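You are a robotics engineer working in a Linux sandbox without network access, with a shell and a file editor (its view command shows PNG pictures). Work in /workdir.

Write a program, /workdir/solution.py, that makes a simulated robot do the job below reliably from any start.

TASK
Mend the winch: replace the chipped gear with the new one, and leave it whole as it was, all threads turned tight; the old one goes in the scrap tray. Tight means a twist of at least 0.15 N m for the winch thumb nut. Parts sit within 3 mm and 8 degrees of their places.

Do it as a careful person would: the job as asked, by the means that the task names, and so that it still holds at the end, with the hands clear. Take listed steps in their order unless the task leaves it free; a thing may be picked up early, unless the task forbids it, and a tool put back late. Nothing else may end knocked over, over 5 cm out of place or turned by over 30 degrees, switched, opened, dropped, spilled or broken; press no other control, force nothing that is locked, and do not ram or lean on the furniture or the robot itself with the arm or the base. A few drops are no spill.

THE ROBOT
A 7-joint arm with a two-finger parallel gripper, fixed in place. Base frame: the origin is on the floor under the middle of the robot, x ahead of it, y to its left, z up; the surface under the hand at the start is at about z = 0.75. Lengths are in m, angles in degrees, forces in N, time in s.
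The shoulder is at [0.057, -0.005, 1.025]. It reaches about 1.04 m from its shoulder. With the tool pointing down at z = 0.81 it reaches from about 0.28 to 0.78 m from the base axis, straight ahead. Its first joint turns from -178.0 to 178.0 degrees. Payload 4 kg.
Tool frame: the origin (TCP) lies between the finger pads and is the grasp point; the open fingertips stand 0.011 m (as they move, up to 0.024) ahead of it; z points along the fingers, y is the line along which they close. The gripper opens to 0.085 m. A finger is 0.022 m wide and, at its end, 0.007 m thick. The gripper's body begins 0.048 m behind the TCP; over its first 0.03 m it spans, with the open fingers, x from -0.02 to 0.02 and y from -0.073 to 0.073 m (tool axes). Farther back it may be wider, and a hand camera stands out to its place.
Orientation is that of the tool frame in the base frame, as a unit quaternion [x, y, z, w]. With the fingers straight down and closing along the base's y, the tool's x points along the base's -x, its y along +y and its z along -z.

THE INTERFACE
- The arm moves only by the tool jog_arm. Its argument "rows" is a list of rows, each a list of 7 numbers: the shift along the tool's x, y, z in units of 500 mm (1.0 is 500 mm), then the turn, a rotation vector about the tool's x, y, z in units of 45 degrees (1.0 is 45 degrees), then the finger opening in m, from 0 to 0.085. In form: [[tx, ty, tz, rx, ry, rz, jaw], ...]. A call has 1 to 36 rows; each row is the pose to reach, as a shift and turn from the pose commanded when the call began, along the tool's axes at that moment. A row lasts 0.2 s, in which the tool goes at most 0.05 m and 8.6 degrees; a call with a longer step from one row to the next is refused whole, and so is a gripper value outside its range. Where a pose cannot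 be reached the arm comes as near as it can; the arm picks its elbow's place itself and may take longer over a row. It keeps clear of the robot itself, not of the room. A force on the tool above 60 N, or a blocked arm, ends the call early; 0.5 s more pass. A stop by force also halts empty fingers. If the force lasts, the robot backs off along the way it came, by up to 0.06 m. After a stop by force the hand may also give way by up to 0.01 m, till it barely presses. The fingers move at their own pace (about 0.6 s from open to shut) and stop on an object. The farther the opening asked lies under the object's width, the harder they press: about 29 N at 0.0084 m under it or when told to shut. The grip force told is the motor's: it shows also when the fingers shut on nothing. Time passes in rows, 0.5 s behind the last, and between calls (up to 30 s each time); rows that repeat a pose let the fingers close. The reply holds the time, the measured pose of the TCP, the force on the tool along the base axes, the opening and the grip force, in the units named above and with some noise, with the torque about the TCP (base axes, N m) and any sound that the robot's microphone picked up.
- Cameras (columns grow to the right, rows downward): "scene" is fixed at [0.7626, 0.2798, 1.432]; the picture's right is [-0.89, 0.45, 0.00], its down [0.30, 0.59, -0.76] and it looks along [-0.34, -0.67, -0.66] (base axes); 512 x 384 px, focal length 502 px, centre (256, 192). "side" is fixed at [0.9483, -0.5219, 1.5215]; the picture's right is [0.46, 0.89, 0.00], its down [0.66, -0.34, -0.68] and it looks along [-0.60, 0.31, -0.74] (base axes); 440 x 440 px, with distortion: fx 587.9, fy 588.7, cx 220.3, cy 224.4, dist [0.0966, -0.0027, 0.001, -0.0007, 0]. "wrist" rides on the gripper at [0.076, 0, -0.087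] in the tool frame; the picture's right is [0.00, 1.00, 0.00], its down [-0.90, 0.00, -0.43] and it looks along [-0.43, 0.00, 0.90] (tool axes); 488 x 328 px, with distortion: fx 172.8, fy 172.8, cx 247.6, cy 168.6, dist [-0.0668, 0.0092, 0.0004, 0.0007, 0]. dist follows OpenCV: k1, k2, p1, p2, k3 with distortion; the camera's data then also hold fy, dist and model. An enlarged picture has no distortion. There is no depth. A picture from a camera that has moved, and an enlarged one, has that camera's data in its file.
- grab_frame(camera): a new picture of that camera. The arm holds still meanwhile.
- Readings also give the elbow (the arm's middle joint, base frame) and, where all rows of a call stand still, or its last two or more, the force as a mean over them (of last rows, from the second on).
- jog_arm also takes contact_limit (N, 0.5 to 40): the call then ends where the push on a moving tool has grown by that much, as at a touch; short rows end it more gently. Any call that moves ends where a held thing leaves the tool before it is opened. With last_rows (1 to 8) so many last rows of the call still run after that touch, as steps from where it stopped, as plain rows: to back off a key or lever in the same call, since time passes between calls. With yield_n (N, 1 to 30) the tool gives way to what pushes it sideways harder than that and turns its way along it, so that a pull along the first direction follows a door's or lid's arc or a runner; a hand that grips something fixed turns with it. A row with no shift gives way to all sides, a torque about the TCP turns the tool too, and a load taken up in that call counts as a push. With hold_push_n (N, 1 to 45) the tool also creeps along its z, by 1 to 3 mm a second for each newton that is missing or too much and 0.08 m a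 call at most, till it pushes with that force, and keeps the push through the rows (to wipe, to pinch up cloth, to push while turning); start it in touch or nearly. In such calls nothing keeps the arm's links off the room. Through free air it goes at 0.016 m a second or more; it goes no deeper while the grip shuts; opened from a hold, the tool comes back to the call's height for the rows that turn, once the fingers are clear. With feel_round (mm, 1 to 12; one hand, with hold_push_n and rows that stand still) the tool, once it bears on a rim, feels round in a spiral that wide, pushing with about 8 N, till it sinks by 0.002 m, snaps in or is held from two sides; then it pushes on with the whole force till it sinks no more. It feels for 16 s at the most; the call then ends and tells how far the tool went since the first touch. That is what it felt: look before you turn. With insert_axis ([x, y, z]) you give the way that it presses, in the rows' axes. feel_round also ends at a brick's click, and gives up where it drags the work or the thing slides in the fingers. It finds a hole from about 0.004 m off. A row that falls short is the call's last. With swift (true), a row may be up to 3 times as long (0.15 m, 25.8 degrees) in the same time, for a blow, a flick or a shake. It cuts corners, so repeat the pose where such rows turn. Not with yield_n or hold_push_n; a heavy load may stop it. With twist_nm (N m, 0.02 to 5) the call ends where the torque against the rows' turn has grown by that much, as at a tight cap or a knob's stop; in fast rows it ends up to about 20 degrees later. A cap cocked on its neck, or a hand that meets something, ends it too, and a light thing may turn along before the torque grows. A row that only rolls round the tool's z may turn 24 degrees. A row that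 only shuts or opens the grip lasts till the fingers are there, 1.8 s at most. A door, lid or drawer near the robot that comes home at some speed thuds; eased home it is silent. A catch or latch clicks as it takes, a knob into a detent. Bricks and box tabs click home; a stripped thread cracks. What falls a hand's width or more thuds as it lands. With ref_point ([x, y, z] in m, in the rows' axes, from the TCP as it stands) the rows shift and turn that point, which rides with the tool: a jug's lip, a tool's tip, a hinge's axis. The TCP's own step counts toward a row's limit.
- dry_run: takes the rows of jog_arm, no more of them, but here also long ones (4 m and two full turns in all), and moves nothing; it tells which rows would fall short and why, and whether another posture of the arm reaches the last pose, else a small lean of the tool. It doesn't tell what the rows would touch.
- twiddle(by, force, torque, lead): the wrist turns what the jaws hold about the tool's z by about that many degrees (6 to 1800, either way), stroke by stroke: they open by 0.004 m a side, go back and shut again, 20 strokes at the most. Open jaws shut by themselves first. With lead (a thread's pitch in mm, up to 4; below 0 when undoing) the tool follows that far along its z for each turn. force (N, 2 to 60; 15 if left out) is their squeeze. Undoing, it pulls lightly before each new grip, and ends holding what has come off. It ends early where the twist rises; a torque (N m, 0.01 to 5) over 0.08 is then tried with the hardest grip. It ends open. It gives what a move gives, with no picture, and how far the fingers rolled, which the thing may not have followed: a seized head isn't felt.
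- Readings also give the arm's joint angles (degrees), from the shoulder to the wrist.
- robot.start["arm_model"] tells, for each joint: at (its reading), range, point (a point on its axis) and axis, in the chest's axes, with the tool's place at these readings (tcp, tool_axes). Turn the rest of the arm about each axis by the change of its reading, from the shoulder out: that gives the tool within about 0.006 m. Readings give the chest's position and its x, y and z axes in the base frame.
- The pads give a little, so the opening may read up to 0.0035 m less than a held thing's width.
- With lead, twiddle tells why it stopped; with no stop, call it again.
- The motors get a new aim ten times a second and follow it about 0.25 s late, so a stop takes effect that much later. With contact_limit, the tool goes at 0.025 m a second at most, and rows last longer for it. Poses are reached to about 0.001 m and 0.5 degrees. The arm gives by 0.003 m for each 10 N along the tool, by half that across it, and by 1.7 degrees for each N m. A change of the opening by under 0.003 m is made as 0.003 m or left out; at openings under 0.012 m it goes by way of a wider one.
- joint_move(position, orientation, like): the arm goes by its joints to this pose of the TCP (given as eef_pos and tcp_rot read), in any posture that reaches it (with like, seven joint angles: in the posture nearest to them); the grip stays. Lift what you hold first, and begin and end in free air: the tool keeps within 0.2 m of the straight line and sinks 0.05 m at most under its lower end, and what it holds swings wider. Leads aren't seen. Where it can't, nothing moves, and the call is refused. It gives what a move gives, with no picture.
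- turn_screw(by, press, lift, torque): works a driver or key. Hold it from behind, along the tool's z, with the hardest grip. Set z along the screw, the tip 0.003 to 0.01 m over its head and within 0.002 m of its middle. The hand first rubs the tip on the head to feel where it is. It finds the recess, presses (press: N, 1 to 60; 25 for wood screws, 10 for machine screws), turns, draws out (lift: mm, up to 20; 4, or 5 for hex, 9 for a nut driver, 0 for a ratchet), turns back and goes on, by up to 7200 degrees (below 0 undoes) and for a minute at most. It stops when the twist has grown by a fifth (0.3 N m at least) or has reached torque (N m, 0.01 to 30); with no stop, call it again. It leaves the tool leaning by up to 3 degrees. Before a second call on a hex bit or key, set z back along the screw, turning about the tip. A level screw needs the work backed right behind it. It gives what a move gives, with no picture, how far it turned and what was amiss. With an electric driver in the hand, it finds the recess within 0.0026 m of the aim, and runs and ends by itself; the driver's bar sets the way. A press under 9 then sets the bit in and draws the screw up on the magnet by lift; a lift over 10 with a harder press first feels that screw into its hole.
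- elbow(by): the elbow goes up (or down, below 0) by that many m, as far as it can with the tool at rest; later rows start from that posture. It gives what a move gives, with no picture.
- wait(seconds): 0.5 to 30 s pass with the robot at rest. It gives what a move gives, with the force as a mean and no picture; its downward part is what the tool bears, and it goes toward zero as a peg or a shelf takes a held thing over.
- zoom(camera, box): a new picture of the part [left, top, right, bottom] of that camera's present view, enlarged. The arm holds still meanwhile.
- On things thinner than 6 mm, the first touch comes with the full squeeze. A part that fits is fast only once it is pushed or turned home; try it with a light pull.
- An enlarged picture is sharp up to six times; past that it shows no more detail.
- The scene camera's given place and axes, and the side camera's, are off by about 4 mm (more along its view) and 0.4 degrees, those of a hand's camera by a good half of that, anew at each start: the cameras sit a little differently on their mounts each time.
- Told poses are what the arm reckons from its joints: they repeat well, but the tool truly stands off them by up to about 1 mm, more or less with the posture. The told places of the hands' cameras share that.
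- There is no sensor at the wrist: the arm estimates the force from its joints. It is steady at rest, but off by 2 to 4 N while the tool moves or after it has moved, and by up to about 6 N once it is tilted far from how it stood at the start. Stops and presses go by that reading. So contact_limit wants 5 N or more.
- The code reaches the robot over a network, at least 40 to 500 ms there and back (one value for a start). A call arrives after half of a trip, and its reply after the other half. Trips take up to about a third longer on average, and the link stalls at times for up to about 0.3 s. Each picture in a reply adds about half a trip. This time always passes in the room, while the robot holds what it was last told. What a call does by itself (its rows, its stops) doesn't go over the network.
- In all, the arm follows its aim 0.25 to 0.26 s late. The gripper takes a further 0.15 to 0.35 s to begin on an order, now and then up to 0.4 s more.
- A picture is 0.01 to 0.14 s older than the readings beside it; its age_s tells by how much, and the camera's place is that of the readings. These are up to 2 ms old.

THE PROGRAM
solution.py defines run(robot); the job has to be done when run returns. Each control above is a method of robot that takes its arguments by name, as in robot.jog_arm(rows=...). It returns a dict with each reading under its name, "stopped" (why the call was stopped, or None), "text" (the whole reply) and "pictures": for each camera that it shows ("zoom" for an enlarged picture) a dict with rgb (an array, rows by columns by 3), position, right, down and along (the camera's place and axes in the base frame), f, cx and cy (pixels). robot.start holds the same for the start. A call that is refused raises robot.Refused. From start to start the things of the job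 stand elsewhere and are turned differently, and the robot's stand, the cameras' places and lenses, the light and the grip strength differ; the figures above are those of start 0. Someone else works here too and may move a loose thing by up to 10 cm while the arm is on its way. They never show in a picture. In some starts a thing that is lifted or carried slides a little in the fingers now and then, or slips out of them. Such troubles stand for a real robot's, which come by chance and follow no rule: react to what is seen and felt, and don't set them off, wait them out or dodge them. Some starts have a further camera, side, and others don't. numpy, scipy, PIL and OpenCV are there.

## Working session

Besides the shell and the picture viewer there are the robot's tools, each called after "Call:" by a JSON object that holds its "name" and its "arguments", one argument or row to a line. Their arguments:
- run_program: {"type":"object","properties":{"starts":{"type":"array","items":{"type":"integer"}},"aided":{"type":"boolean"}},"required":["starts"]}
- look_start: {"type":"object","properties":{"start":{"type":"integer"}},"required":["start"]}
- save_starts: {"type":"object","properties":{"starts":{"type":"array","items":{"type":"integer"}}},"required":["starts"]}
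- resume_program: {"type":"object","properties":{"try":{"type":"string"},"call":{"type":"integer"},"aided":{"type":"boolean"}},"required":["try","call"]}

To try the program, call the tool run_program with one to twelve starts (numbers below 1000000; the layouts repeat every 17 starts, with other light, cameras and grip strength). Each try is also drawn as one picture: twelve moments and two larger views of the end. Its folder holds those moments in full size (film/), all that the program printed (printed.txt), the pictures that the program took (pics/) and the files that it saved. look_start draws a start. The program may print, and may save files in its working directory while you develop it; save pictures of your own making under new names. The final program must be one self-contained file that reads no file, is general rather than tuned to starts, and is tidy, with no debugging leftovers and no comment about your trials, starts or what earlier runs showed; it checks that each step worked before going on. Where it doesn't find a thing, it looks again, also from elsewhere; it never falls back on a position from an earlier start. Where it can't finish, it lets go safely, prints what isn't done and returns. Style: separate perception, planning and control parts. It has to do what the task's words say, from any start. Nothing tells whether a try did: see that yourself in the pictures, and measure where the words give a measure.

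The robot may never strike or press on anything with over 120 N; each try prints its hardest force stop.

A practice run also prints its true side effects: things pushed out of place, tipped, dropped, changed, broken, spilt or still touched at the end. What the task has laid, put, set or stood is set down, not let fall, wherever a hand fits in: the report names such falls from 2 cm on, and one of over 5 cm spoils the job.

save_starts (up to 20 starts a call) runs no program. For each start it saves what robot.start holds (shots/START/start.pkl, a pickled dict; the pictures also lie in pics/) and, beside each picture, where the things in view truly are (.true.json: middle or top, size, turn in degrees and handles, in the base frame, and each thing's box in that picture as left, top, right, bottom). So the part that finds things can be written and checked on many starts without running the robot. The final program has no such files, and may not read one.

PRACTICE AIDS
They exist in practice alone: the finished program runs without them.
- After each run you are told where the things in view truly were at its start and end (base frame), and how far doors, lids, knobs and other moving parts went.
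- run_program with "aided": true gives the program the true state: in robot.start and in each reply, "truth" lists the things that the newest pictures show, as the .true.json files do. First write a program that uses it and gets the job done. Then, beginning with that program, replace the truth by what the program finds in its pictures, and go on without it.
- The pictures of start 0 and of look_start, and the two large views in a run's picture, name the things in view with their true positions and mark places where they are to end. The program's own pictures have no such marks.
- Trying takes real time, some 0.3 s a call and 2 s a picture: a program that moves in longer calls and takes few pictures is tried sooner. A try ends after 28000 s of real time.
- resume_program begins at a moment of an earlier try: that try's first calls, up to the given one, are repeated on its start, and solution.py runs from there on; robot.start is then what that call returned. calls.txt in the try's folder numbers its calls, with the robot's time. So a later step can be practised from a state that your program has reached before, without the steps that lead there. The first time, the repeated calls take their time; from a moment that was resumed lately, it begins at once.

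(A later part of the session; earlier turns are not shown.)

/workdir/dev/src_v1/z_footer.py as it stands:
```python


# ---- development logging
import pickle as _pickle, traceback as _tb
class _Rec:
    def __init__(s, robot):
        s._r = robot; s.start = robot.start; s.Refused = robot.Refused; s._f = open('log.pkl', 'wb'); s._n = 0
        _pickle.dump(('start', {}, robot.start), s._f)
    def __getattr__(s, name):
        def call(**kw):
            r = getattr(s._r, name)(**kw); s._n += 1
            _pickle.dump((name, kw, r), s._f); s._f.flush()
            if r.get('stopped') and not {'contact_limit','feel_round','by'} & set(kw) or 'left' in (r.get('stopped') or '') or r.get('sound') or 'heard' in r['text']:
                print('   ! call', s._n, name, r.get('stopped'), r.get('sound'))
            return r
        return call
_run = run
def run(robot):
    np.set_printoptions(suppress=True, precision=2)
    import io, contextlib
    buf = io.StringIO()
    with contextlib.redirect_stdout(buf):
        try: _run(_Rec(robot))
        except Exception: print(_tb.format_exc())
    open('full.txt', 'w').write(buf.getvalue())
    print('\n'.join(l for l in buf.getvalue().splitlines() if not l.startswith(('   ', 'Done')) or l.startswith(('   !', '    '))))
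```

View /workdir/runs/033_start11906/film.png

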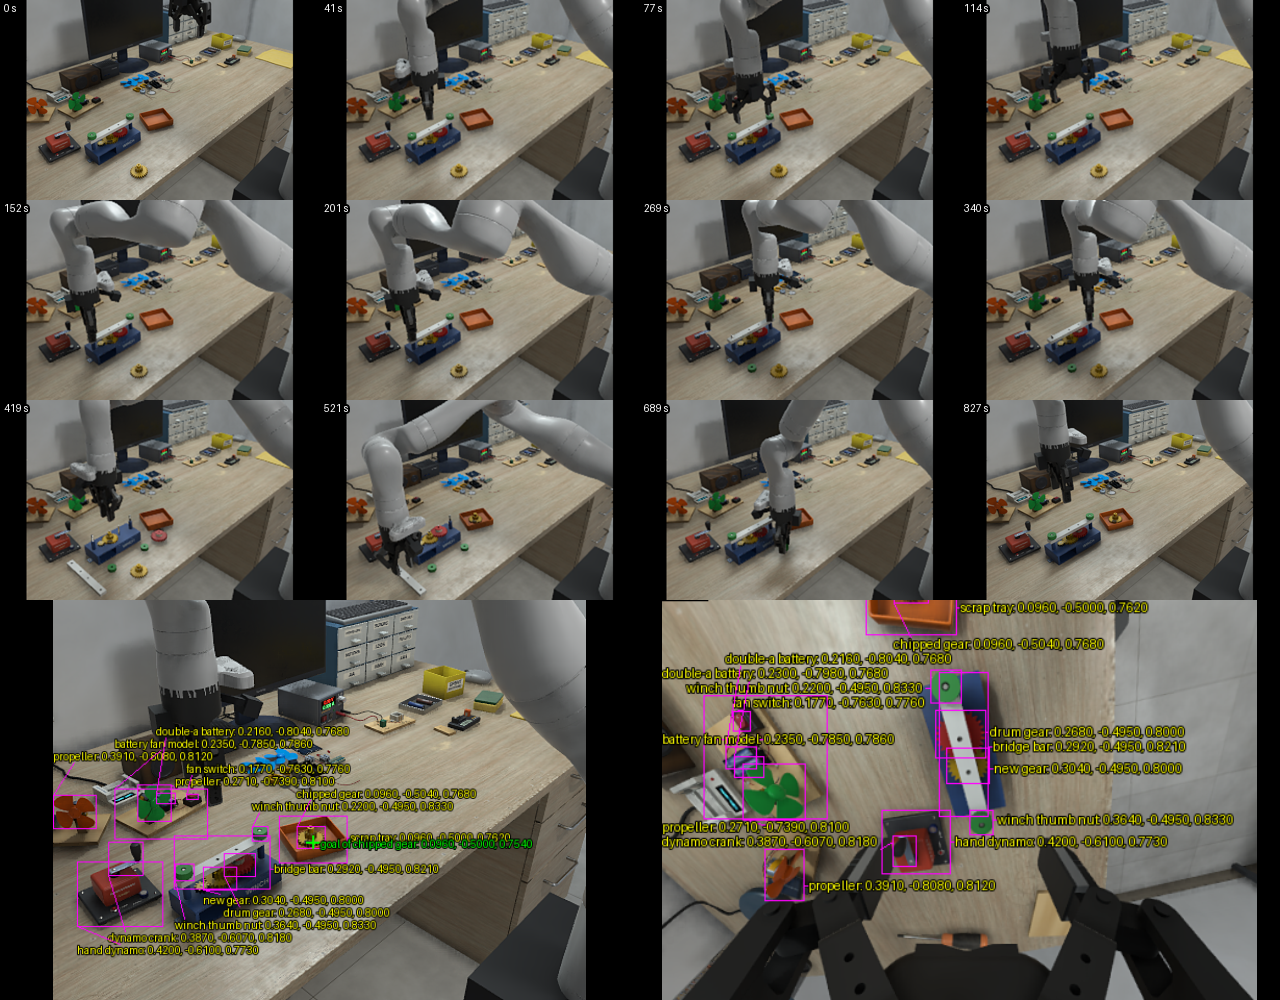

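Call:
{"name": "run_program", "arguments": {
  "starts": [18710,20411,22112,23813,25514,27215,28916],
  "aided": false
}}

```text
start 18710: the program ran to its end; ended at 868 s after 308 calls; force stops 0; side effects: none; picture: runs/034_start18710/film.png
truly, at the start (base frame, m): new gear middle [0.359, -0.476, 0.764], turned 121.0 degrees; drum gear middle [0.268, -0.595, 0.8], turned 180.0 degrees; bridge bar middle [0.292, -0.595, 0.821], turned 180.0 degrees; winch thumb nut middle [0.364, -0.595, 0.833], turned 180.0 degrees; winch thumb nut middle [0.22, -0.595, 0.833], turned 180.0 degrees; chipped gear middle [0.304, -0.595, 0.8], turned 180.0 degrees; scrap tray top [0.138, -0.635, 0.754], turned 146.0 degrees
truly, at the end (base frame, m): new gear middle [0.304, -0.595, 0.8], turned 119.0 degrees; drum gear middle [0.268, -0.595, 0.8], turned 176.0 degrees; bridge bar middle [0.292, -0.594, 0.821], turned 180.0 degrees; winch thumb nut middle [0.364, -0.595, 0.833], turned 6.0 degrees; winch thumb nut middle [0.22, -0.595, 0.833], turned 19.0 degrees; chipped gear middle [0.138, -0.636, 0.768], turned 165.0 degrees; scrap tray top [0.138, -0.635, 0.754], turned 146.0 degrees; dynamo crank middle [0.386, -0.707, 0.818], turned to 0.0 degrees (shut 0.0, open 360.0); hand dynamo middle [0.42, -0.71, 0.773], turned 175.0 degrees; scrap tray middle [0.138, -0.635, 0.762], turned 146.0 degrees; propeller middle [0.271, -0.839, 0.81], turned -172.0 degrees; fan switch middle [0.177, -0.863, 0.776], turned to -14.0 degrees (shut -14.0, open 14.0); propeller middle [0.39, -0.908, 0.812], turned 138.0 degrees; battery fan model middle [0.235, -0.885, 0.786], turned -172.0 degrees; double-a battery middle [0.23, -0.898, 0.768], turned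 -82.0 degrees; double-a battery middle [0.215, -0.904, 0.768], turned 98.0 degrees
truly, parts that move: dynamo crank turns from 0 (shut) to 360 (open) degrees: 0 at the start, 0 to 0 on the way, 0 at the end; fan switch turns from -14 (shut) to 14 (open) degrees: -14 at the start, -14 to -14 on the way, -14 at the end; lamp head turns from 0 (shut) to 60 (open) degrees: -0 at the start, -0 to -0 on the way, -0 at the end; fan second spring slides from 0 (shut) to 9 (open) mm: 8.4 at the start, 8.4 to 8.4 on the way, 8.4 at the end
Done: find the winch
Done: look over the bench
Done: take off the first thumb nut
Done: take off the second thumb nut
Done: take off the bridge bar
Done: take off the drum gear
Done: put the chipped gear in the scrap tray
Done: fit the new gear
Done: fit the drum gear
Done: fit the bridge bar
Done: screw the first thumb nut on tight
Done: screw the second thumb nut on tight
Done: check that the chipped gear is still in the tray
The winch is mended.

start 20411: the program ran to its end; ended at 812 s after 332 calls; force stops 0; side effects: none; picture: runs/034_start20411/film.png
truly, at the start (base frame, m): new gear middle [0.338, -0.534, 0.764], turned 37.0 degrees; drum gear middle [0.168, -0.545, 0.8], turned 180.0 degrees; bridge bar middle [0.192, -0.545, 0.821], turned 180.0 degrees; winch thumb nut middle [0.264, -0.545, 0.833], turned 180.0 degrees; winch thumb nut middle [0.12, -0.545, 0.833], turned 180.0 degrees; chipped gear middle [0.204, -0.545, 0.8], turned 180.0 degrees; scrap tray top [0.052, -0.489, 0.754], turned -141.0 degrees; scrap tray middle [0.052, -0.489, 0.762], turned -141.0 degrees; dynamo crank middle [0.286, -0.657, 0.818], turned to 0.0 degrees (shut 0.0, open 360.0); red motor lead middle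 [-0.109, -0.701, 0.751]; black motor lead middle [-0.115, -0.701, 0.751]; propeller middle [0.171, -0.789, 0.81], turned -172.0 degrees; hand dynamo middle [0.32, -0.66, 0.773], turned 175.0 degrees; large pulley middle [-0.145, -0.715, 0.751], turned 167.0 degrees; drive belt middle [-0.144, -0.72, 0.751]; fan switch middle [0.077, -0.813, 0.776], turned to -14.0 degrees (shut -14.0, open 14.0)
truly, at the end (base frame, m): new gear middle [0.204, -0.545, 0.8], turned 1.0 degrees; drum gear middle [0.168, -0.545, 0.8], turned 165.0 degrees; bridge bar middle [0.192, -0.545, 0.821], turned 180.0 degrees; winch thumb nut middle [0.264, -0.545, 0.833], turned 28.0 degrees; winch thumb nut middle [0.12, -0.545, 0.833], turned 4.0 degrees; chipped gear middle [0.051, -0.49, 0.768], turned 158.0 degrees; scrap tray top [0.052, -0.489, 0.754], turned -141.0 degrees; dynamo crank middle [0.286, -0.657, 0.818], turned to 0.0 degrees (shut 0.0, open 360.0); hand dynamo middle [0.32, -0.66, 0.773], turned 175.0 degrees; scrap tray middle [0.052, -0.489, 0.762], turned -141.0 degrees; propeller middle [0.171, -0.789, 0.81], turned -172.0 degrees; fan switch middle [0.077, -0.813, 0.776], turned to -14.0 degrees (shut -14.0, open 14.0); propeller middle [0.29, -0.858, 0.812], turned 138.0 degrees; battery fan model middle [0.135, -0.835, 0.786], turned -172.0 degrees; double-a battery middle [0.13, -0.848, 0.768], turned -82.0 degrees; double-a battery middle [0.115, -0.854, 0.768], turned 98.0 degrees
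truly, parts that move: dynamo crank turns from 0 (shut) to 360 (open) degrees: 0 at the start, 0 to 0 on the way, 0 at the end; fan switch turns from -14 (shut) to 14 (open) degrees: -14 at the start, -14 to -14 on the way, -14 at the end; lamp head turns from 0 (shut) to 60 (open) degrees: -0 at the start, -0 to -0 on the way, -0 at the end; fan second spring slides from 0 (shut) to 9 (open) mm: 8.4 at the start, 8.4 to 8.4 on the way, 8.4 at the end
Done: find the winch
Done: look over the bench
Done: take off the first thumb nut
Done: take off the second thumb nut
Done: take off the bridge bar
Done: take off the drum gear
Done: put the chipped gear in the scrap tray
Done: fit the new gear
Done: fit the drum gear
Done: fit the bridge bar
Done: screw the first thumb nut on tight
Done: screw the second thumb nut on tight
Done: check that the chipped gear is still in the tray
The winch is mended.

start 22112: the program ran to its end; ended at 835 s after 350 calls; force stops 0; side effects: none; picture: runs/034_start22112/film.png
truly, at the start (base frame, m): new gear middle [0.301, -0.389, 0.764], turned 61.0 degrees; drum gear middle [0.268, -0.495, 0.8], turned 180.0 degrees; bridge bar middle [0.292, -0.495, 0.821], turned 180.0 degrees; winch thumb nut middle [0.364, -0.495, 0.833], turned 180.0 degrees; winch thumb nut middle [0.22, -0.495, 0.833], turned 180.0 degrees; chipped gear middle [0.304, -0.495, 0.8], turned 180.0 degrees; scrap tray top [0.111, -0.437, 0.754], turned 126.0 degrees; scrap tray middle [0.111, -0.437, 0.762], turned 126.0 degrees; large pulley middle [-0.045, -0.665, 0.751], turned 167.0 degrees; drive belt middle [-0.044, -0.67, 0.751]; red holder lead middle [-0.114, -0.626, 0.751]; round motor middle [-0.017, -0.696, 0.756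], turned 180.0 degrees; flat-sided motor middle [-0.065, -0.708, 0.757], turned 174.0 degrees; black holder lead middle [-0.137, -0.655, 0.751]; large motor clip middle [-0.016, -0.73, 0.755], turned 180.0 degrees; battery holder middle [-0.105, -0.706, 0.757], turned 172.0 degrees
truly, at the end (base frame, m): new gear middle [0.304, -0.495, 0.8], turned 61.0 degrees; drum gear middle [0.268, -0.495, 0.8], turned -175.0 degrees; bridge bar middle [0.292, -0.495, 0.821], turned 180.0 degrees; winch thumb nut middle [0.364, -0.495, 0.833], turned 9.0 degrees; winch thumb nut middle [0.22, -0.495, 0.833], turned 27.0 degrees; chipped gear middle [0.111, -0.433, 0.768], turned 163.0 degrees; scrap tray top [0.111, -0.437, 0.754], turned 126.0 degrees; dynamo crank middle [0.386, -0.607, 0.818], turned to 0.0 degrees (shut 0.0, open 360.0); hand dynamo middle [0.42, -0.61, 0.773], turned 175.0 degrees; propeller middle [0.271, -0.739, 0.81], turned -172.0 degrees; scrap tray middle [0.111, -0.437, 0.762], turned 126.0 degrees; fan switch middle [0.177, -0.763, 0.776], turned to -14.0 degrees (shut -14.0, open 14.0); propeller middle [0.39, -0.808, 0.812], turned 138.0 degrees; fan second spring middle [0.212, -0.776, 0.768], slid to 0.0084 (shut 0.0, open 0.009); battery fan model middle [0.235, -0.785, 0.786], turned -172.0 degrees; double-a battery middle [0.23, -0.798, 0.768], turned -82.0 degrees
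truly, parts that move: dynamo crank turns from 0 (shut) to 360 (open) degrees: 0 at the start, 0 to 0 on the way, 0 at the end; fan switch turns from -14 (shut) to 14 (open) degrees: -14 at the start, -14 to -14 on the way, -14 at the end; fan second spring slides from 0 (shut) to 9 (open) mm: 8.4 at the start, 8.4 to 8.4 on the way, 8.4 at the end; lamp head turns from 0 (shut) to 60 (open) degrees: -0 at the start, -0 to -0 on the way, -0 at the end
Trouble while trying to find the winch: the fingers did not meet the bar where it was seen
Done: find the winch
Done: look over the bench
Done: take off the first thumb nut
Done: take off the second thumb nut
Done: take off the bridge bar
Done: take off the drum gear
Done: put the chipped gear in the scrap tray
Done: fit the new gear
Done: fit the drum gear
Done: fit the bridge bar
Done: screw the first thumb nut on tight
Done: screw the second thumb nut on tight
Done: check that the chipped gear is still in the tray
The winch is mended.

start 23813: the program ran to its end; ended at 796 s after 337 calls; force stops 0; side effects: none; picture: runs/034_start23813/film.png
truly, at the start (base frame, m): new gear middle [0.344, -0.597, 0.764], turned -155.0 degrees; drum gear middle [0.168, -0.645, 0.8], turned 180.0 degrees; bridge bar middle [0.192, -0.645, 0.821], turned 180.0 degrees; winch thumb nut middle [0.264, -0.645, 0.833], turned 180.0 degrees; winch thumb nut middle [0.12, -0.645, 0.833], turned 180.0 degrees; chipped gear middle [0.204, -0.645, 0.8], turned 180.0 degrees; scrap tray top [0.132, -0.531, 0.754], turned -97.0 degrees; scrap tray middle [0.132, -0.531, 0.762], turned -97.0 degrees
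truly, at the end (base frame, m): new gear middle [0.204, -0.645, 0.8], turned -180.0 degrees; drum gear middle [0.168, -0.645, 0.8], turned -166.0 degrees; bridge bar middle [0.192, -0.646, 0.821], turned 180.0 degrees; winch thumb nut middle [0.264, -0.645, 0.833], turned 30.0 degrees; winch thumb nut middle [0.12, -0.645, 0.833], turned -3.0 degrees; chipped gear middle [0.134, -0.53, 0.768], turned 177.0 degrees; scrap tray top [0.132, -0.531, 0.754], turned -97.0 degrees; dynamo crank middle [0.286, -0.757, 0.818], turned to 0.0 degrees (shut 0.0, open 360.0); hand dynamo middle [0.32, -0.76, 0.773], turned 175.0 degrees; scrap tray middle [0.132, -0.531, 0.762], turned -97.0 degrees; propeller middle [0.171, -0.889, 0.81], turned -172.0 degrees; fan switch middle [0.077, -0.913, 0.776], turned to -14.0 degrees (shut -14.0, open 14.0); battery fan model middle [0.135, -0.935, 0.786], turned -172.0 degrees; double-a battery middle [0.13, -0.948, 0.768], turned -82.0 degrees; double-a battery middle [0.115, -0.954, 0.768], turned 98.0 degrees; lamp head middle [0.414, -0.969, 0.955], turned to -0.0 degrees (shut 0.0, open 60.0)
truly, parts that move: dynamo crank turns from 0 (shut) to 360 (open) degrees: 0 at the start, 0 to 0 on the way, 0 at the end; fan switch turns from -14 (shut) to 14 (open) degrees: -14 at the start, -14 to -14 on the way, -14 at the end; fan second spring slides from 0 (shut) to 9 (open) mm: 8.4 at the start, 8.4 to 8.4 on the way, 8.4 at the end; lamp head turns from 0 (shut) to 60 (open) degrees: -0 at the start, -0 to -0 on the way, -0 at the end
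Done: find the winch
Done: look over the bench
Done: take off the first thumb nut
Done: take off the second thumb nut
Done: take off the bridge bar
Done: take off the drum gear
Done: put the chipped gear in the scrap tray
Done: fit the new gear
Done: fit the drum gear
Done: fit the bridge bar
Done: screw the first thumb nut on tight
Done: screw the second thumb nut on tight
Done: check that the chipped gear is still in the tray
The winch is mended.

start 25514: the program ran to its end; ended at 801 s after 338 calls; force stops 0; side effects: none; picture: runs/034_start25514/film.png
truly, at the start (base frame, m): new gear middle [0.345, -0.391, 0.764], turned 5.0 degrees; drum gear middle [0.168, -0.495, 0.8], turned 180.0 degrees; bridge bar middle [0.192, -0.495, 0.821], turned 180.0 degrees; winch thumb nut middle [0.264, -0.495, 0.833], turned 180.0 degrees; winch thumb nut middle [0.12, -0.495, 0.833], turned 180.0 degrees; chipped gear middle [0.204, -0.495, 0.8], turned 180.0 degrees; scrap tray top [0.051, -0.409, 0.754], turned -147.0 degrees; scrap tray middle [0.051, -0.409, 0.762], turned -147.0 degrees
truly, at the end (base frame, m): new gear middle [0.204, -0.495, 0.8], turned -17.0 degrees; drum gear middle [0.168, -0.495, 0.8], turned 172.0 degrees; bridge bar middle [0.192, -0.495, 0.821], turned 180.0 degrees; winch thumb nut middle [0.264, -0.495, 0.833], turned 22.0 degrees; winch thumb nut middle [0.12, -0.495, 0.833], turned 16.0 degrees; chipped gear middle [0.051, -0.409, 0.768], turned 165.0 degrees; scrap tray top [0.051, -0.409, 0.754], turned -147.0 degrees; dynamo crank middle [0.286, -0.607, 0.818], turned to 0.0 degrees (shut 0.0, open 360.0); hand dynamo middle [0.32, -0.61, 0.773], turned 175.0 degrees; scrap tray middle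 [0.051, -0.409, 0.762], turned -147.0 degrees; propeller middle [0.171, -0.739, 0.81], turned -172.0 degrees; fan switch middle [0.077, -0.763, 0.776], turned to -14.0 degrees (shut -14.0, open 14.0); propeller middle [0.29, -0.808, 0.812], turned 138.0 degrees; fan second spring middle [0.112, -0.776, 0.768], slid to 0.0084 (shut 0.0, open 0.009); battery fan model middle [0.135, -0.785, 0.786], turned -172.0 degrees; double-a battery middle [0.13, -0.798, 0.768], turned -82.0 degrees
truly, parts that move: dynamo crank turns from 0 (shut) to 360 (open) degrees: 0 at the start, 0 to 0 on the way, 0 at the end; fan switch turns from -14 (shut) to 14 (open) degrees: -14 at the start, -14 to -14 on the way, -14 at the end; lamp head turns from 0 (shut) to 60 (open) degrees: -0 at the start, -0 to -0 on the way, -0 at the end; fan second spring slides from 0 (shut) to 9 (open) mm: 8.4 at the start, 8.4 to 8.4 on the way, 8.4 at the end
Done: find the winch
Done: look over the bench
Done: take off the first thumb nut
Done: take off the second thumb nut
Done: take off the bridge bar
Done: take off the drum gear
Done: put the chipped gear in the scrap tray
Done: fit the new gear
Done: fit the drum gear
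Done: fit the bridge bar
Done: screw the first thumb nut on tight
Done: screw the second thumb nut on tight
Done: check that the chipped gear is still in the tray
The winch is mended.

start 27215: the program ran to its end; ended at 883 s after 358 calls; force stops 0; side effects: none; picture: runs/034_start27215/film.png
truly, at the start (base frame, m): new gear middle [0.281, -0.51, 0.764], turned -109.0 degrees; drum gear middle [0.218, -0.645, 0.8], turned 180.0 degrees; bridge bar middle [0.242, -0.645, 0.821], turned 180.0 degrees; winch thumb nut middle [0.314, -0.645, 0.833], turned 180.0 degrees; winch thumb nut middle [0.17, -0.645, 0.833], turned 180.0 degrees; chipped gear middle [0.254, -0.645, 0.8], turned 180.0 degrees; scrap tray top [0.032, -0.658, 0.754], turned -155.0 degrees
truly, at the end (base frame, m): new gear middle [0.254, -0.645, 0.8], turned -164.0 degrees; drum gear middle [0.218, -0.645, 0.8], turned 174.0 degrees; bridge bar middle [0.242, -0.646, 0.821], turned -180.0 degrees; winch thumb nut middle [0.314, -0.645, 0.833], turned 17.0 degrees; winch thumb nut middle [0.17, -0.645, 0.833], turned 13.0 degrees; chipped gear middle [0.032, -0.659, 0.768], turned 161.0 degrees; scrap tray top [0.032, -0.658, 0.754], turned -155.0 degrees; dynamo crank middle [0.336, -0.757, 0.818], turned to 0.0 degrees (shut 0.0, open 360.0); hand dynamo middle [0.37, -0.76, 0.773], turned 175.0 degrees; propeller middle [0.221, -0.889, 0.81], turned -172.0 degrees; scrap tray middle [0.032, -0.658, 0.762], turned -155.0 degrees; fan switch middle [0.127, -0.913, 0.776], turned to -14.0 degrees (shut -14.0, open 14.0); fan second spring middle [0.162, -0.926, 0.768], slid to 0.0084 (shut 0.0, open 0.009); battery fan model middle [0.185, -0.935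, 0.786], turned -172.0 degrees; propeller middle [0.34, -0.958, 0.812], turned 138.0 degrees; double-a battery middle [0.18, -0.948, 0.768], turned -82.0 degrees
truly, parts that move: dynamo crank turns from 0 (shut) to 360 (open) degrees: 0 at the start, 0 to 0 on the way, 0 at the end; fan switch turns from -14 (shut) to 14 (open) degrees: -14 at the start, -14 to -14 on the way, -14 at the end; fan second spring slides from 0 (shut) to 9 (open) mm: 8.4 at the start, 8.4 to 8.4 on the way, 8.4 at the end
Trouble while trying to find the winch: the fingers did not meet the bar where it was seen
Done: find the winch
Done: look over the bench
Done: take off the first thumb nut
Done: take off the second thumb nut
Done: take off the bridge bar
Done: take off the drum gear
Done: put the chipped gear in the scrap tray
Done: fit the new gear
Done: fit the drum gear
Done: fit the bridge bar
Done: screw the first thumb nut on tight
Done: screw the second thumb nut on tight
Done: check that the chipped gear is still in the tray
The winch is mended.

start 28916: the program ran to its end; ended at 1092 s after 395 calls; force stops 0; side effects: none; picture: runs/034_start28916/film.png
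truly, at the start (base frame, m): new gear middle [0.228, -0.516, 0.764], turned -146.0 degrees; drum gear middle [0.268, -0.645, 0.8], turned 180.0 degrees; bridge bar middle [0.292, -0.645, 0.821], turned 180.0 degrees; winch thumb nut middle [0.364, -0.645, 0.833], turned 180.0 degrees; winch thumb nut middle [0.22, -0.645, 0.833], turned 180.0 degrees; chipped gear middle [0.304, -0.645, 0.8], turned 180.0 degrees; scrap tray top [0.111, -0.622, 0.754], turned 118.0 degrees
truly, at the end (base frame, m): new gear middle [0.304, -0.645, 0.8], turned -102.0 degrees; drum gear middle [0.268, -0.645, 0.8], turned 176.0 degrees; bridge bar middle [0.291, -0.646, 0.821], turned 180.0 degrees; winch thumb nut middle [0.364, -0.645, 0.833], turned 19.0 degrees; winch thumb nut middle [0.22, -0.645, 0.833], turned 13.0 degrees; chipped gear middle [0.112, -0.624, 0.768], turned 165.0 degrees; scrap tray top [0.111, -0.622, 0.754], turned 118.0 degrees; dynamo crank middle [0.386, -0.757, 0.818], turned to 0.0 degrees (shut 0.0, open 360.0); hand dynamo middle [0.42, -0.76, 0.773], turned 175.0 degrees; scrap tray middle [0.111, -0.622, 0.762], turned 118.0 degrees; propeller middle [0.271, -0.889, 0.81], turned -172.0 degrees; fan switch middle [0.177, -0.913, 0.776], turned to -14.0 degrees (shut -14.0, open 14.0); battery fan model middle [0.235, -0.935, 0.786], turned -172.0 degrees; propeller middle [0.39, -0.958, 0.812], turned 138.0 degrees; double-a battery middle [0.23, -0.948, 0.768], turned -82.0 degrees; double-a battery middle [0.215, -0.954, 0.768], turned 98.0 degrees
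truly, parts that move: dynamo crank turns from 0 (shut) to 360 (open) degrees: 0 at the start, 0 to 0 on the way, 0 at the end; fan switch turns from -14 (shut) to 14 (open) degrees: -14 at the start, -14 to -14 on the way, -14 at the end; lamp head turns from 0 (shut) to 60 (open) degrees: -0 at the start, -0 to -0 on the way, -0 at the end; fan second spring slides from 0 (shut) to 9 (open) mm: 8.4 at the start, 8.4 to 8.4 on the way, 8.4 at the end
Done: find the winch
Done: look over the bench
Done: take off the first thumb nut
Done: take off the second thumb nut
Done: take off the bridge bar
Done: take off the drum gear
Done: put the chipped gear in the scrap tray
Done: fit the new gear
Done: fit the drum gear
Trouble while trying to fit the bridge bar: the fingers did not close on the bridge bar
Done: fit the bridge bar
Done: screw the first thumb nut on tight
Done: screw the second thumb nut on tight
Done: check that the chipped gear is still in the tray
The winch is mended.
```

```bash
cd /workdir; grep -n "    def press" -A42 solution.py; grep -n "    def settle" -A22 solution.py; for r in 033_start11906 034_start22112 034_start27215 034_start18710; do echo == $r; sed -n 17,34p runs/$r/calls.txt | tr '\n' ';'; echo; done
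```

```text
1218:    def press(self, height, beyond=9.0):
1219-        """Lowers the hand till it bears on something. Gives how far above a height that is."""
1220-        self.feel_to(height - beyond, 7, step=2, sure=beyond + 1.2)
1221-        return self.pose.p[2] - height
1222-
1223-    def nudge(self, rise):
1224-        """Asks for a short move up or down, so that the arm's give limits the force. Gives how far
1225-        the hand has followed."""
1226-        before = self.pose
1227-        self.go(before.moved(UP * rise), step=2)
1228-        return self.pose.p[2] - before.p[2]
1229-
1230-    def feel_for_hole(self):
1231-        """Feels round with a part that bears on the tip of its pin, and lets it sink."""
1232-        self._jog([(0 * UP, 0 * UP)] * 2, hold_push_n=6, feel_round=2.5)
1233-
1234-    def set_jaw(self, opening):
1235-        self.jaw, self.load_width = opening, None
1236-        self._jog([(0 * UP, 0 * UP)])
1237-
1238-    def roll(self, angle, jaw, step=23.0, **options):
1239-        """Sets the fingers, then turns the hand about its own axis."""
1240-        angles = np.linspace(0, angle, int(abs(angle) / step) + 2)
1241-        self.jaw = jaw
1242-        return self._jog([(0 * UP, UP * angle) for angle in angles], **options)
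1243-
1244-    def twist_tight(self, torque):
1245-        """Turns a nut home with the wrist. True once it resists with the torque."""
1246-        self.reading = self.robot.twiddle(by=240, force=30, torque=torque, lead=THREAD_PITCH)
1247-        self.jaw = min(self.opening, 85.0)
1248-        return "rose to the torque" in (self.reading["stopped"] or "")
1249-
1250-
1251-class Lookout:
1252-    """Takes the hand camera about, and keeps what is known of the bench up to date."""
1253-
1254-    VANTAGES = [(0, 0, 210), (170, 0, 260), (-170, 0, 260), (0, 130, 300), (0, -130, 300)]
1255-
1256-    def __init__(self, robot, arm, bench):
1257-        self.robot, self.arm, self.bench = robot, arm, bench
1258-        self.camera = HandCamera(robot, arm)
1259-
1260-    def look(self, points=None, margin=10):
1191:    def settle(self, target, point=(0, 0, 0), tries=6):
1192-        """Corrects the pose till a point of the hand is as near its place as it gets."""
1193-        for enough in np.linspace(0.8, 0.3, 6)[:tries][::-1]:
1194-            here = self.pose
1195-            error = target(point) - here(point)
1196-            if np.abs(turn_vector(here.R.T @ target.R)).max() > 0.6:
1197-                self.go(target, step=15)
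1198-            elif np.linalg.norm(error[:2]) > enough or abs(error[2]) > 1:
1199-                self.go(here.moved(error), step=15)
1200-            else:
1201-                return
1202-        if np.linalg.norm(self.pose.p - target.p) > 3:
1203-            raise Trouble("the arm cannot reach the pose")
1204-
1205-    def feel(self, shift, limit, step=5.0, sure=0.0):
1206-        """Shifts the hand unless it meets something. A stop with more than sure to go has to repeat
1207-        itself to count. Gives the distance that is left."""
1208-        way, goal, left = unit(shift), self.pose.p + shift, np.inf
1209-        while not self._glide([self.pose.moved(way * ((goal - self.pose.p) @ way))], step, contact_limit=limit):
1210-            before, left = left, (goal - self.pose.p) @ way
1211-            if left < sure or before - left < 0.7:
1212-                return left
1213-        return 0.0
== 033_start11906
17 25.1 s jog_arm;18 25.2 s zoom;19 41.3 s jog_arm;20 42.9 s jog_arm;21 44.0 s jog_arm;22 44.8 s jog_arm;23 45.6 s jog_arm;24 47.0 s jog_arm;25 48.3 s jog_arm;26 49.0 s jog_arm;27 50.6 s jog_arm;28 55.9 s jog_arm;29 57.5 s jog_arm;30 57.6 s zoom;31 58.6 s jog_arm;32 58.7 s zoom;33 61.8 s jog_arm;34 61.8 s zoom;
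== 034_start22112
17 26.6 s jog_arm;18 26.8 s zoom;19 41.5 s jog_arm;20 43.0 s jog_arm;21 44.2 s jog_arm;22 45.1 s jog_arm;23 46.0 s jog_arm;24 47.5 s jog_arm;25 48.9 s jog_arm;26 50.0 s jog_arm;27 51.7 s jog_arm;28 57.0 s jog_arm;29 58.4 s jog_arm;30 58.6 s zoom;31 60.4 s jog_arm;32 60.6 s zoom;33 63.9 s jog_arm;34 64.1 s zoom;
== 034_start27215
17 28.2 s jog_arm;18 28.4 s zoom;19 42.6 s jog_arm;20 44.5 s jog_arm;21 45.8 s jog_arm;22 46.7 s jog_arm;23 47.5 s jog_arm;24 48.4 s jog_arm;25 51.5 s jog_arm;26 52.5 s jog_arm;27 57.7 s jog_arm;28 59.6 s jog_arm;29 59.8 s zoom;30 61.3 s jog_arm;31 61.4 s zoom;32 64.8 s jog_arm;33 65.0 s zoom;34 68.3 s jog_arm;
== 034_start18710
17 33.3 s jog_arm;18 33.8 s zoom;19 48.4 s jog_arm;20 50.4 s jog_arm;21 52.0 s jog_arm;22 54.9 s jog_arm;23 56.4 s jog_arm;24 59.3 s jog_arm;25 59.8 s zoom;26 63.6 s jog_arm;27 64.1 s zoom;28 67.8 s jog_arm;29 68.3 s zoom;30 72.3 s jog_arm;31 72.7 s zoom;32 75.0 s jog_arm;33 75.5 s zoom;34 79.4 s jog_arm;
```

```bash
cd /workdir; grep -n "did not close on" -B48 -A22 solution.py; ls dev dev/src; cat dev/build.sh
```

```text
1483-    def carry(self, hand):
1484-        """Takes the held part to a pose of the hand, no higher than need be."""
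1485-        way = plan_crossing(self.bench, self.arm.pose, hand, load_skin(self.bench.held), CARRY_HEIGHT)
1486-        self.arm.go(*way, hand, step=28)
1487-
1488-    # ------------------------------------------------------------------------- taking and leaving
1489-
1490-    def choose_grasp(self, part):
1491-        grasp = plan_grasp(self.bench, part)
1492-        if grasp is None:
1493-            raise Trouble(f"the fingers cannot get at the {part.name}")
1494-        self.arm.jaw = grasp.width + JAW_CLEARANCE
1495-        return grasp
1496-
1497-    def take(self, part):
1498-        """Gets a part into a working grasp. One that lies over, or awkwardly, is first stood up."""
1499-        for _ in range(self.TRIES):
1500-            grasp = self.choose_grasp(part)
1501-            if part.pose.tilt < 1:
1502-                over = grasp.hand.at_height(self.bench.z + LOOK_HEIGHT)
1503-                self.hover(Pose.upright(within_reach(over.p), over.yaw))
1504-                self.eyes.locate(part)
1505-                if part.shape is GEAR and self.bench.stands_on_bench(part):
1506-                    self.eyes.tell_gears_apart(part)
1507-                grasp = self.choose_grasp(part)
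1508-            self.close_on(part, grasp)
1509-            if grasp.working:
1510-                return
1511-            self.draw_out(30)
1512-            self.set_aside()
1513-        raise Trouble(f"the {part.name} does not stay upright")
1514-
1515-    def close_on(self, part, grasp):
1516-        """Grips a part. One that is on the winch is unscrewed, or drawn most of the way up its pin."""
1517-        bench, arm, hand = self.bench, self.arm, grasp.hand
1518-        part.grasps_tried.append(hand)
1519-        ahead = hand * Pose(UP * 30)
1520-        self.hover(ahead)
1521-        arm.settle(ahead.at_height(arm.pose.p[2]), tries=3)
1522-        if arm.feel_to(ahead.p[2], 9) > 1 or arm.feel(hand(UP * 3) - arm.pose.p, 9) > 1:
1523-            raise Trouble(f"something is in the way of the fingers at the {part.name}")
1524-        arm.settle(hand)
1525-        if part.shape is NUT and part.mounted:
1526-            self.unscrew(part, hand.p)
1527-        else:
1528-            arm.set_jaw(0)
1529-        if not 0.75 * grasp.width - 1.5 < arm.opening < grasp.width + 3.5:
1530-            arm.set_jaw(grasp.width + JAW_CLEARANCE)
1531:            raise Trouble(f"the fingers did not close on the {part.name}")
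1532-        grip = (arm.pose if grasp.working else hand).inv() * part.pose
1533-        part.grip = Pose.upright(grip.p * [1, 0, 1], grip.yaw) if grasp.working else grip
1534-        bench.held, part.width, arm.load_width = part, grasp.width, arm.opening
1535-        if part.mounted and part.shape is not NUT:
1536-            self.draw_out(max(bench.z + part.pin_z - 6 - part.pose.p[2], 1))
1537-
1538-    def draw_out(self, rise):
1539-        """Lifts the held part gently; if it is caught, it is left where it was."""
1540-        part, height = self.bench.held, self.arm.pose.p[2]
1541-        if self.arm.feel(UP * rise, 16) > 2:
1542-            self.arm.press(height, 0)
1543-            self.let_go()
1544-            raise Trouble(f"the {part.name} is caught")
1545-
1546-    def let_go(self):
1547-        part, self.bench.held = self.bench.held, None
1548-        self.bench.place(part, self.arm.pose * part.grip)
1549-        self.arm.set_jaw(part.width + JAW_CLEARANCE)
1550-
1551-    def put_down(self, hand, floor):
1552-        """From over a pose of the hand, lowers the held part onto a floor, lets go and looks at it."""
1553-        arm, part = self.arm, self.bench.held
dev:
V.pkl
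brief.sh
build.sh
calls.py
cases
cmp.py
cs.py
ed.py
extract.py
extract2.py
fit.pkl
lab.py
lib0.py
lib1.py
main.py
mont.py
rp.py
solution_v3.py
src
src_v1
src_v2
src_v3
t1.py
t10.py
t11.py
t12.py
t2.py
t3.py
t4.py
t5.py
t6.py
t7.py
t8.py
t9.py
vis0.py

dev/src:
a_geometry.py
b_things.py
c_perception.py
d_planning.py
e_control.py
z_footer.py
#!/bin/bash
cd /workdir/dev/src
cat a_*.py b_*.py c_*.py d_*.py e_*.py > ../main.py
if [ "$1" = clean ]; then cp ../main.py /workdir/solution.py; else (cat ../main.py; sed "s/__CFG__/dict($1)/" z_footer.py) > /workdir/solution.py; fi
python3 -m pyflakes ../main.py 2>/dev/null; python3 -c "import ast;ast.parse(open('/workdir/solution.py').read())"
```

```bash
cd /workdir; cp solution.py dev/solution_final_730e.py; cat dev/src/z_footer.py; sed -n 1095,1192p solution.py; cat dev/mont.py
```

```text
# ---- development logging
import pickle as _pickle, traceback as _tb, time as _time, random as _random
_CFG = __CFG__
class _Rec:
    def __init__(s, robot):
        s._r = robot; s.start = robot.start; s.Refused = robot.Refused; s._f = open('log.pkl', 'wb'); s._n = 0
        s.truth = {}; s.drop_in = None; s.t = 0
        _pickle.dump(('start', {}, robot.start), s._f)
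    def _call(s, name, **kw):
        r = getattr(s._r, name)(**kw); s._n += 1; s.t = r.get('time', s.t)
        _pickle.dump((name, kw, r), s._f); s._f.flush()
        if r.get('pictures'): s.truth = r.get('truth', [])
        if r.get('stopped') and not {'contact_limit','feel_round','by'} & set(kw) or 'left' in (r.get('stopped') or '') or r.get('heard'):
            print('   ! call', s._n, name, r.get('stopped'), r.get('heard'))
        return r
    def __getattr__(s, name):
        def call(**kw):
            if name == 'jog_arm' and s.drop_in is not None and _JOB[0].arm.load_width and 'hold_push_n' not in kw:
                rows = kw['rows']
                if s.drop_in < len(rows):
                    k, s.drop_in = s.drop_in, None
                    w = min(_JOB[0].bench.held.width + 8, 85) / 1000
                    rows = rows[:k] + [row[:6] + [w] for row in rows[k:k + 3]]
                    rows += [rows[-1]] * 2
                    r = s._call(name, rows=rows)
                    print('   ! injected drop at', np.array(r['eef_pos']) * 1000 - _JOB[0].bench.winch.pose.p)
                    return s._call(name, rows=[[0] * 7])
                s.drop_in -= len(rows)
            return s._call(name, **kw)
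        return call
_JOB = []
def _fmt(x):
    if isinstance(x, Pose): return '<%s yaw %.1f lean %s>' % (x.p.round(1), x.yaw, x.lean[:2].round(1))
    if isinstance(x, Grasp): return 'Grasp(%s %.0f %s)' % (_fmt(x.hand), x.width, x.working)
    if isinstance(x, Thing): return x.name
    if isinstance(x, Shape): return [k for k, v in globals().items() if v is x][0]
    if isinstance(x, (tuple, list)): return ' '.join(map(_fmt, x))
    if isinstance(x, (float, np.floating)): return '%.2f' % x
    return str(x)
def _spy(owner, name, show=lambda *a: ''):
    f = owner[name] if isinstance(owner, dict) else getattr(owner, name)
    def g(*a, **k):
        t = _time.process_time(); r = f(*a, **k)
        print('   %d/%.0fs %s %s -> %s (%.1fs)' % (_JOB[1]._n, _JOB[1].t, name, show(*a), _fmt(r), _time.process_time() - t))
        return r
    if isinstance(owner, dict): owner[name] = g
    else: setattr(owner, name, g)
def _truth(shape):
    key = {GEAR: ('new gear', 'chipped'), DRUM: ('drum',), NUT: ('thumb',), BAR: ('bridge',)}[shape]
    return ' '.join('%s t%s y%s' % ((np.array(t['centre']) * 1000).round(), t['tilt'], t['yaw']) for t in _JOB[1].truth if 'tilt' in t and any(k in t['name'] for k in key))
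_G = globals()
_spy(_G, 'pinpoint', lambda v, s, *a: _fmt(s)); _spy(_G, 'measure_grip', lambda v, s, g: _fmt([s, g]))
_spy(_G, 'find_lying', lambda v, s, n, *a: '%s near %s TRUE %s' % (_fmt(s), n.round(), _truth(s))); _spy(_G, 'find_tray'); _spy(_G, 'scarred_share')
_spy(_G, 'plan_grasp', lambda b, p: p.name); _spy(_G, 'plan_parking'); _spy(HandCamera, 'calibrate')
_spy(Arm, 'press'); _spy(Arm, 'nudge'); _spy(Arm, 'twist_tight'); _spy(Arm, 'feel_for_hole'); _spy(Job, 'ease_into_mesh'); _spy(Lookout, 'height_on_pin')
def _topple_lean(shape, axis):
    tilts = np.degrees(np.arccos(np.clip(turn_matrix(LEANS)[:, 2] @ axis, -1, 1)))
    best = np.argmax(tilts); return Pose.turned(*LEANS[best]), 180 - tilts[best]
def _scenario(job, rec):
    rng = _random.Random(int(abs(rec.start['eef_pos'][0]) * 1e4) + int(rec.start['pictures']['scene']['rgb'].sum()) + _CFG.get('seed', 0))
    close_on, attempt, used = Job.close_on, Job.attempt, {}
    def my_attempt(self, name, action, *parts):
        used['step'] = name
        return attempt(self, name, action, *parts)
    def my_close(self, part, grasp):
        close_on(self, part, grasp)
        rec.drop_in = None
        if grasp.working and used['step'] not in used and rng.random() < _CFG.get('drop', 0):
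            used[used['step']] = 1
            rec.drop_in = rng.randrange(*_CFG.get('rows', (0, 22)))
    Job.close_on, Job.attempt = my_close, my_attempt
    if _CFG.get('topple'):
        steps = Job.steps
        def topple(part):
            real_lean, real_work, real_locate = _G['righting_lean'], _G['working_grasps'], Lookout.locate
            _G['righting_lean'] = _topple_lean; _G['working_grasps'] = lambda *a: []
            try:
                for _ in range(rng.choice(_CFG['topple'])):
                    job.close_on(part, job.choose_grasp(part)); job.draw_out(30)
                    hand = plan_parking(job.bench, job.arm.pose); job.carry(hand.moved(UP * 36)); job.put_down(hand, job.bench.z)
            finally:
                _G['righting_lean'], _G['working_grasps'] = real_lean, real_work
        def my_steps(self):
            S = steps(self); b = self.bench
            return S[:7] + [x for part in [dict(g=b.new, d=b.drum, n=b.nuts[0], m=b.nuts[1])[k] for k in _CFG.get('which', 'gdnm')] for x in (('topple ' + part.name, topple, part), ('right ' + part.name, self.park, part))] + (S[7:] if _CFG.get('finish') else [])
        Job.steps = my_steps
def run(robot):
    np.set_printoptions(suppress=True, precision=2)
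    import io, contextlib
    buf = io.StringIO()
    with contextlib.redirect_stdout(buf):
        try:
            rec = _Rec(robot); job = Job(rec); _JOB[:] = [job, rec]; _scenario(job, rec); job.run()
        except Exception: print(_tb.format_exc())
    open('full.txt', 'w').write(buf.getvalue())
    print('\n'.join(l[:150] for l in buf.getvalue().splitlines() if not l.startswith(('   ', 'Done')) or l.startswith(('   !', '    ')) and 'None thud' not in l))
        seat = seat.moved(turn=UP * meshing_turn(seat, *mesh))
    return seat * grip.inv()


def likely_places(bench, thing, views):
    """Where the views suggest that a lost thing may be, the likeliest place first."""
    last = (thing.pose or bench.winch.pose).p
    costs = [(level_distance(place, last) + 150 * bench.clutter[bench.cells(place)] - 25 * count, place)
             for place, count in sightings(views, thing.shape, bench.z, bench.solids())
             if level_distance(place, within_reach(place)) < 200]
    return [place for cost, place in sorted(costs, key=lambda item: item[0]) if cost < 450]


def lookout_pose(direction):
    """A pose of the hand high over the bench, in a direction from the robot's base."""
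    return Pose.turned(z=direction) * Pose([500, 0, BENCH_Z + 330])


def views_all_round(centre, offset=-20.0):
    """Four poses of the hand, a quarter turn apart, from which the camera looks down at a point."""
    centre = within_reach(centre, 20)
    return [Pose.upright(centre, bearing(centre) + turn) * Pose([offset, 0, 0]) for turn in (-135, -45, 45, 135)]


# ======================================================================================== control

class Trouble(Exception):
    """A step has not worked. It may be tried again after a fresh look."""


class Arm:
    """Moves the hand. Every move is reckoned from the measured pose."""

    FLIP = np.array([1.0, -1.0, -1.0])  # between the hand's axes and the tool's
    ROWS = 22  # in one call; they turn the hand by less than half a turn

    def __init__(self, robot):
        self.robot, self.reading = robot, robot.start
        self.jaw = min(self.opening, 85.0)
        self.load_width = None

    @property
    def pose(self):
        axes = Rotation.from_quat(self.reading["tcp_rot"]).as_matrix() * self.FLIP
        return Pose(np.array(self.reading["eef_pos"]) * 1000, axes)

    @property
    def opening(self):
        return self.reading["opening"] * 1000

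    @property
    def wrist(self):
        joint = self.reading["joint angles"][6]
        return joint + wrap(wrist_angle(self.pose) - joint)

    def _jog(self, steps, **options):
        """Runs (shift, turn) steps given in the hand's axes. True if nothing stopped them."""
        rows = [[*(self.FLIP * shift / 500).tolist(), *(self.FLIP * turn / 45).tolist(), self.jaw / 1000]
                for shift, turn in steps]
        self.reading = self.robot.jog_arm(rows=rows, **options)
        stopped = self.reading["stopped"] or ""
        if self.load_width and (self.opening < self.load_width / 2 or "left the tool" in stopped):
            self.load_width = None
            raise Trouble("the part has slipped out of the fingers")
        return not stopped

    def _glide(self, targets, step, **options):
        """Goes through the targets, with a row's rest at each so that no corner is cut."""
        path = route(self.pose, targets[0], step, self.wrist)
        for corner, target in zip(targets, targets[1:]):
            path += [corner, *route(corner, target, step)]
        for first in range(0, len(path), self.ROWS):
            poses = [self.pose.inv() * pose for pose in path[first:first + self.ROWS]]
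            if not self._jog([(pose.p, turn_vector(pose.R)) for pose in poses], **options):
                return False
        return True

    def go(self, *targets, step=40.0):
        if not self._glide(targets, step):
            raise Trouble(f"the arm was stopped: {self.reading['stopped']}")
        wrist_turned_over = self.pose.tilt < 8 and self.reading["joint angles"][5] < 0
        if wrist_turned_over or np.linalg.norm(self.pose.p - targets[-1].p) > 20:
            self.take_usual_posture()
            raise Trouble("the arm's posture did not suit the way")

    def take_usual_posture(self):
        """Rises, easing the wrist off its stop, and goes by the joints to a posture with the elbow up."""
        hand, home = self.pose, lookout_pose(bearing(self.pose.p))
        rise = hand.inv()(within_reach(hand.at_height(home.p[2] - 60).p, 30))
        ease = -UP * np.clip(self.reading["joint angles"][6], -20, 20)
        self._jog([(share * rise, share * ease) for share in np.linspace(0, 1, 13)[1:]])
        if self.pose.p[2] > home.p[2] - 130:
            self.reading = self.robot.joint_move(
                position=(home.p / 1000).tolist(), like=[float(bearing(home.p)), 20, 0, 80, 0, 80, 0],
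                orientation=Rotation.from_matrix(home.R * self.FLIP).as_quat().tolist())

    def settle(self, target, point=(0, 0, 0), tries=6):
        """Corrects the pose till a point of the hand is as near its place as it gets."""
import sys,cv2,numpy as np
out=sys.argv[1]; cols=int(sys.argv[2]); fs=sys.argv[3:]
ims=[cv2.imread(f) for f in fs]
H=max(i.shape[0] for i in ims);W=max(i.shape[1] for i in ims)
T=[]
for f,i in zip(fs,ims):
    t=np.zeros((H,W,3),np.uint8);t[:i.shape[0],:i.shape[1]]=i
    cv2.putText(t,f.split('/')[-1][:-4],(3,12),0,0.4,(0,255,255),1);T.append(t)
while len(T)%cols:T.append(np.zeros((H,W,3),np.uint8))
cv2.imwrite(out,np.vstack([np.hstack(T[k:k+cols]) for k in range(0,len(T),cols)]))
```

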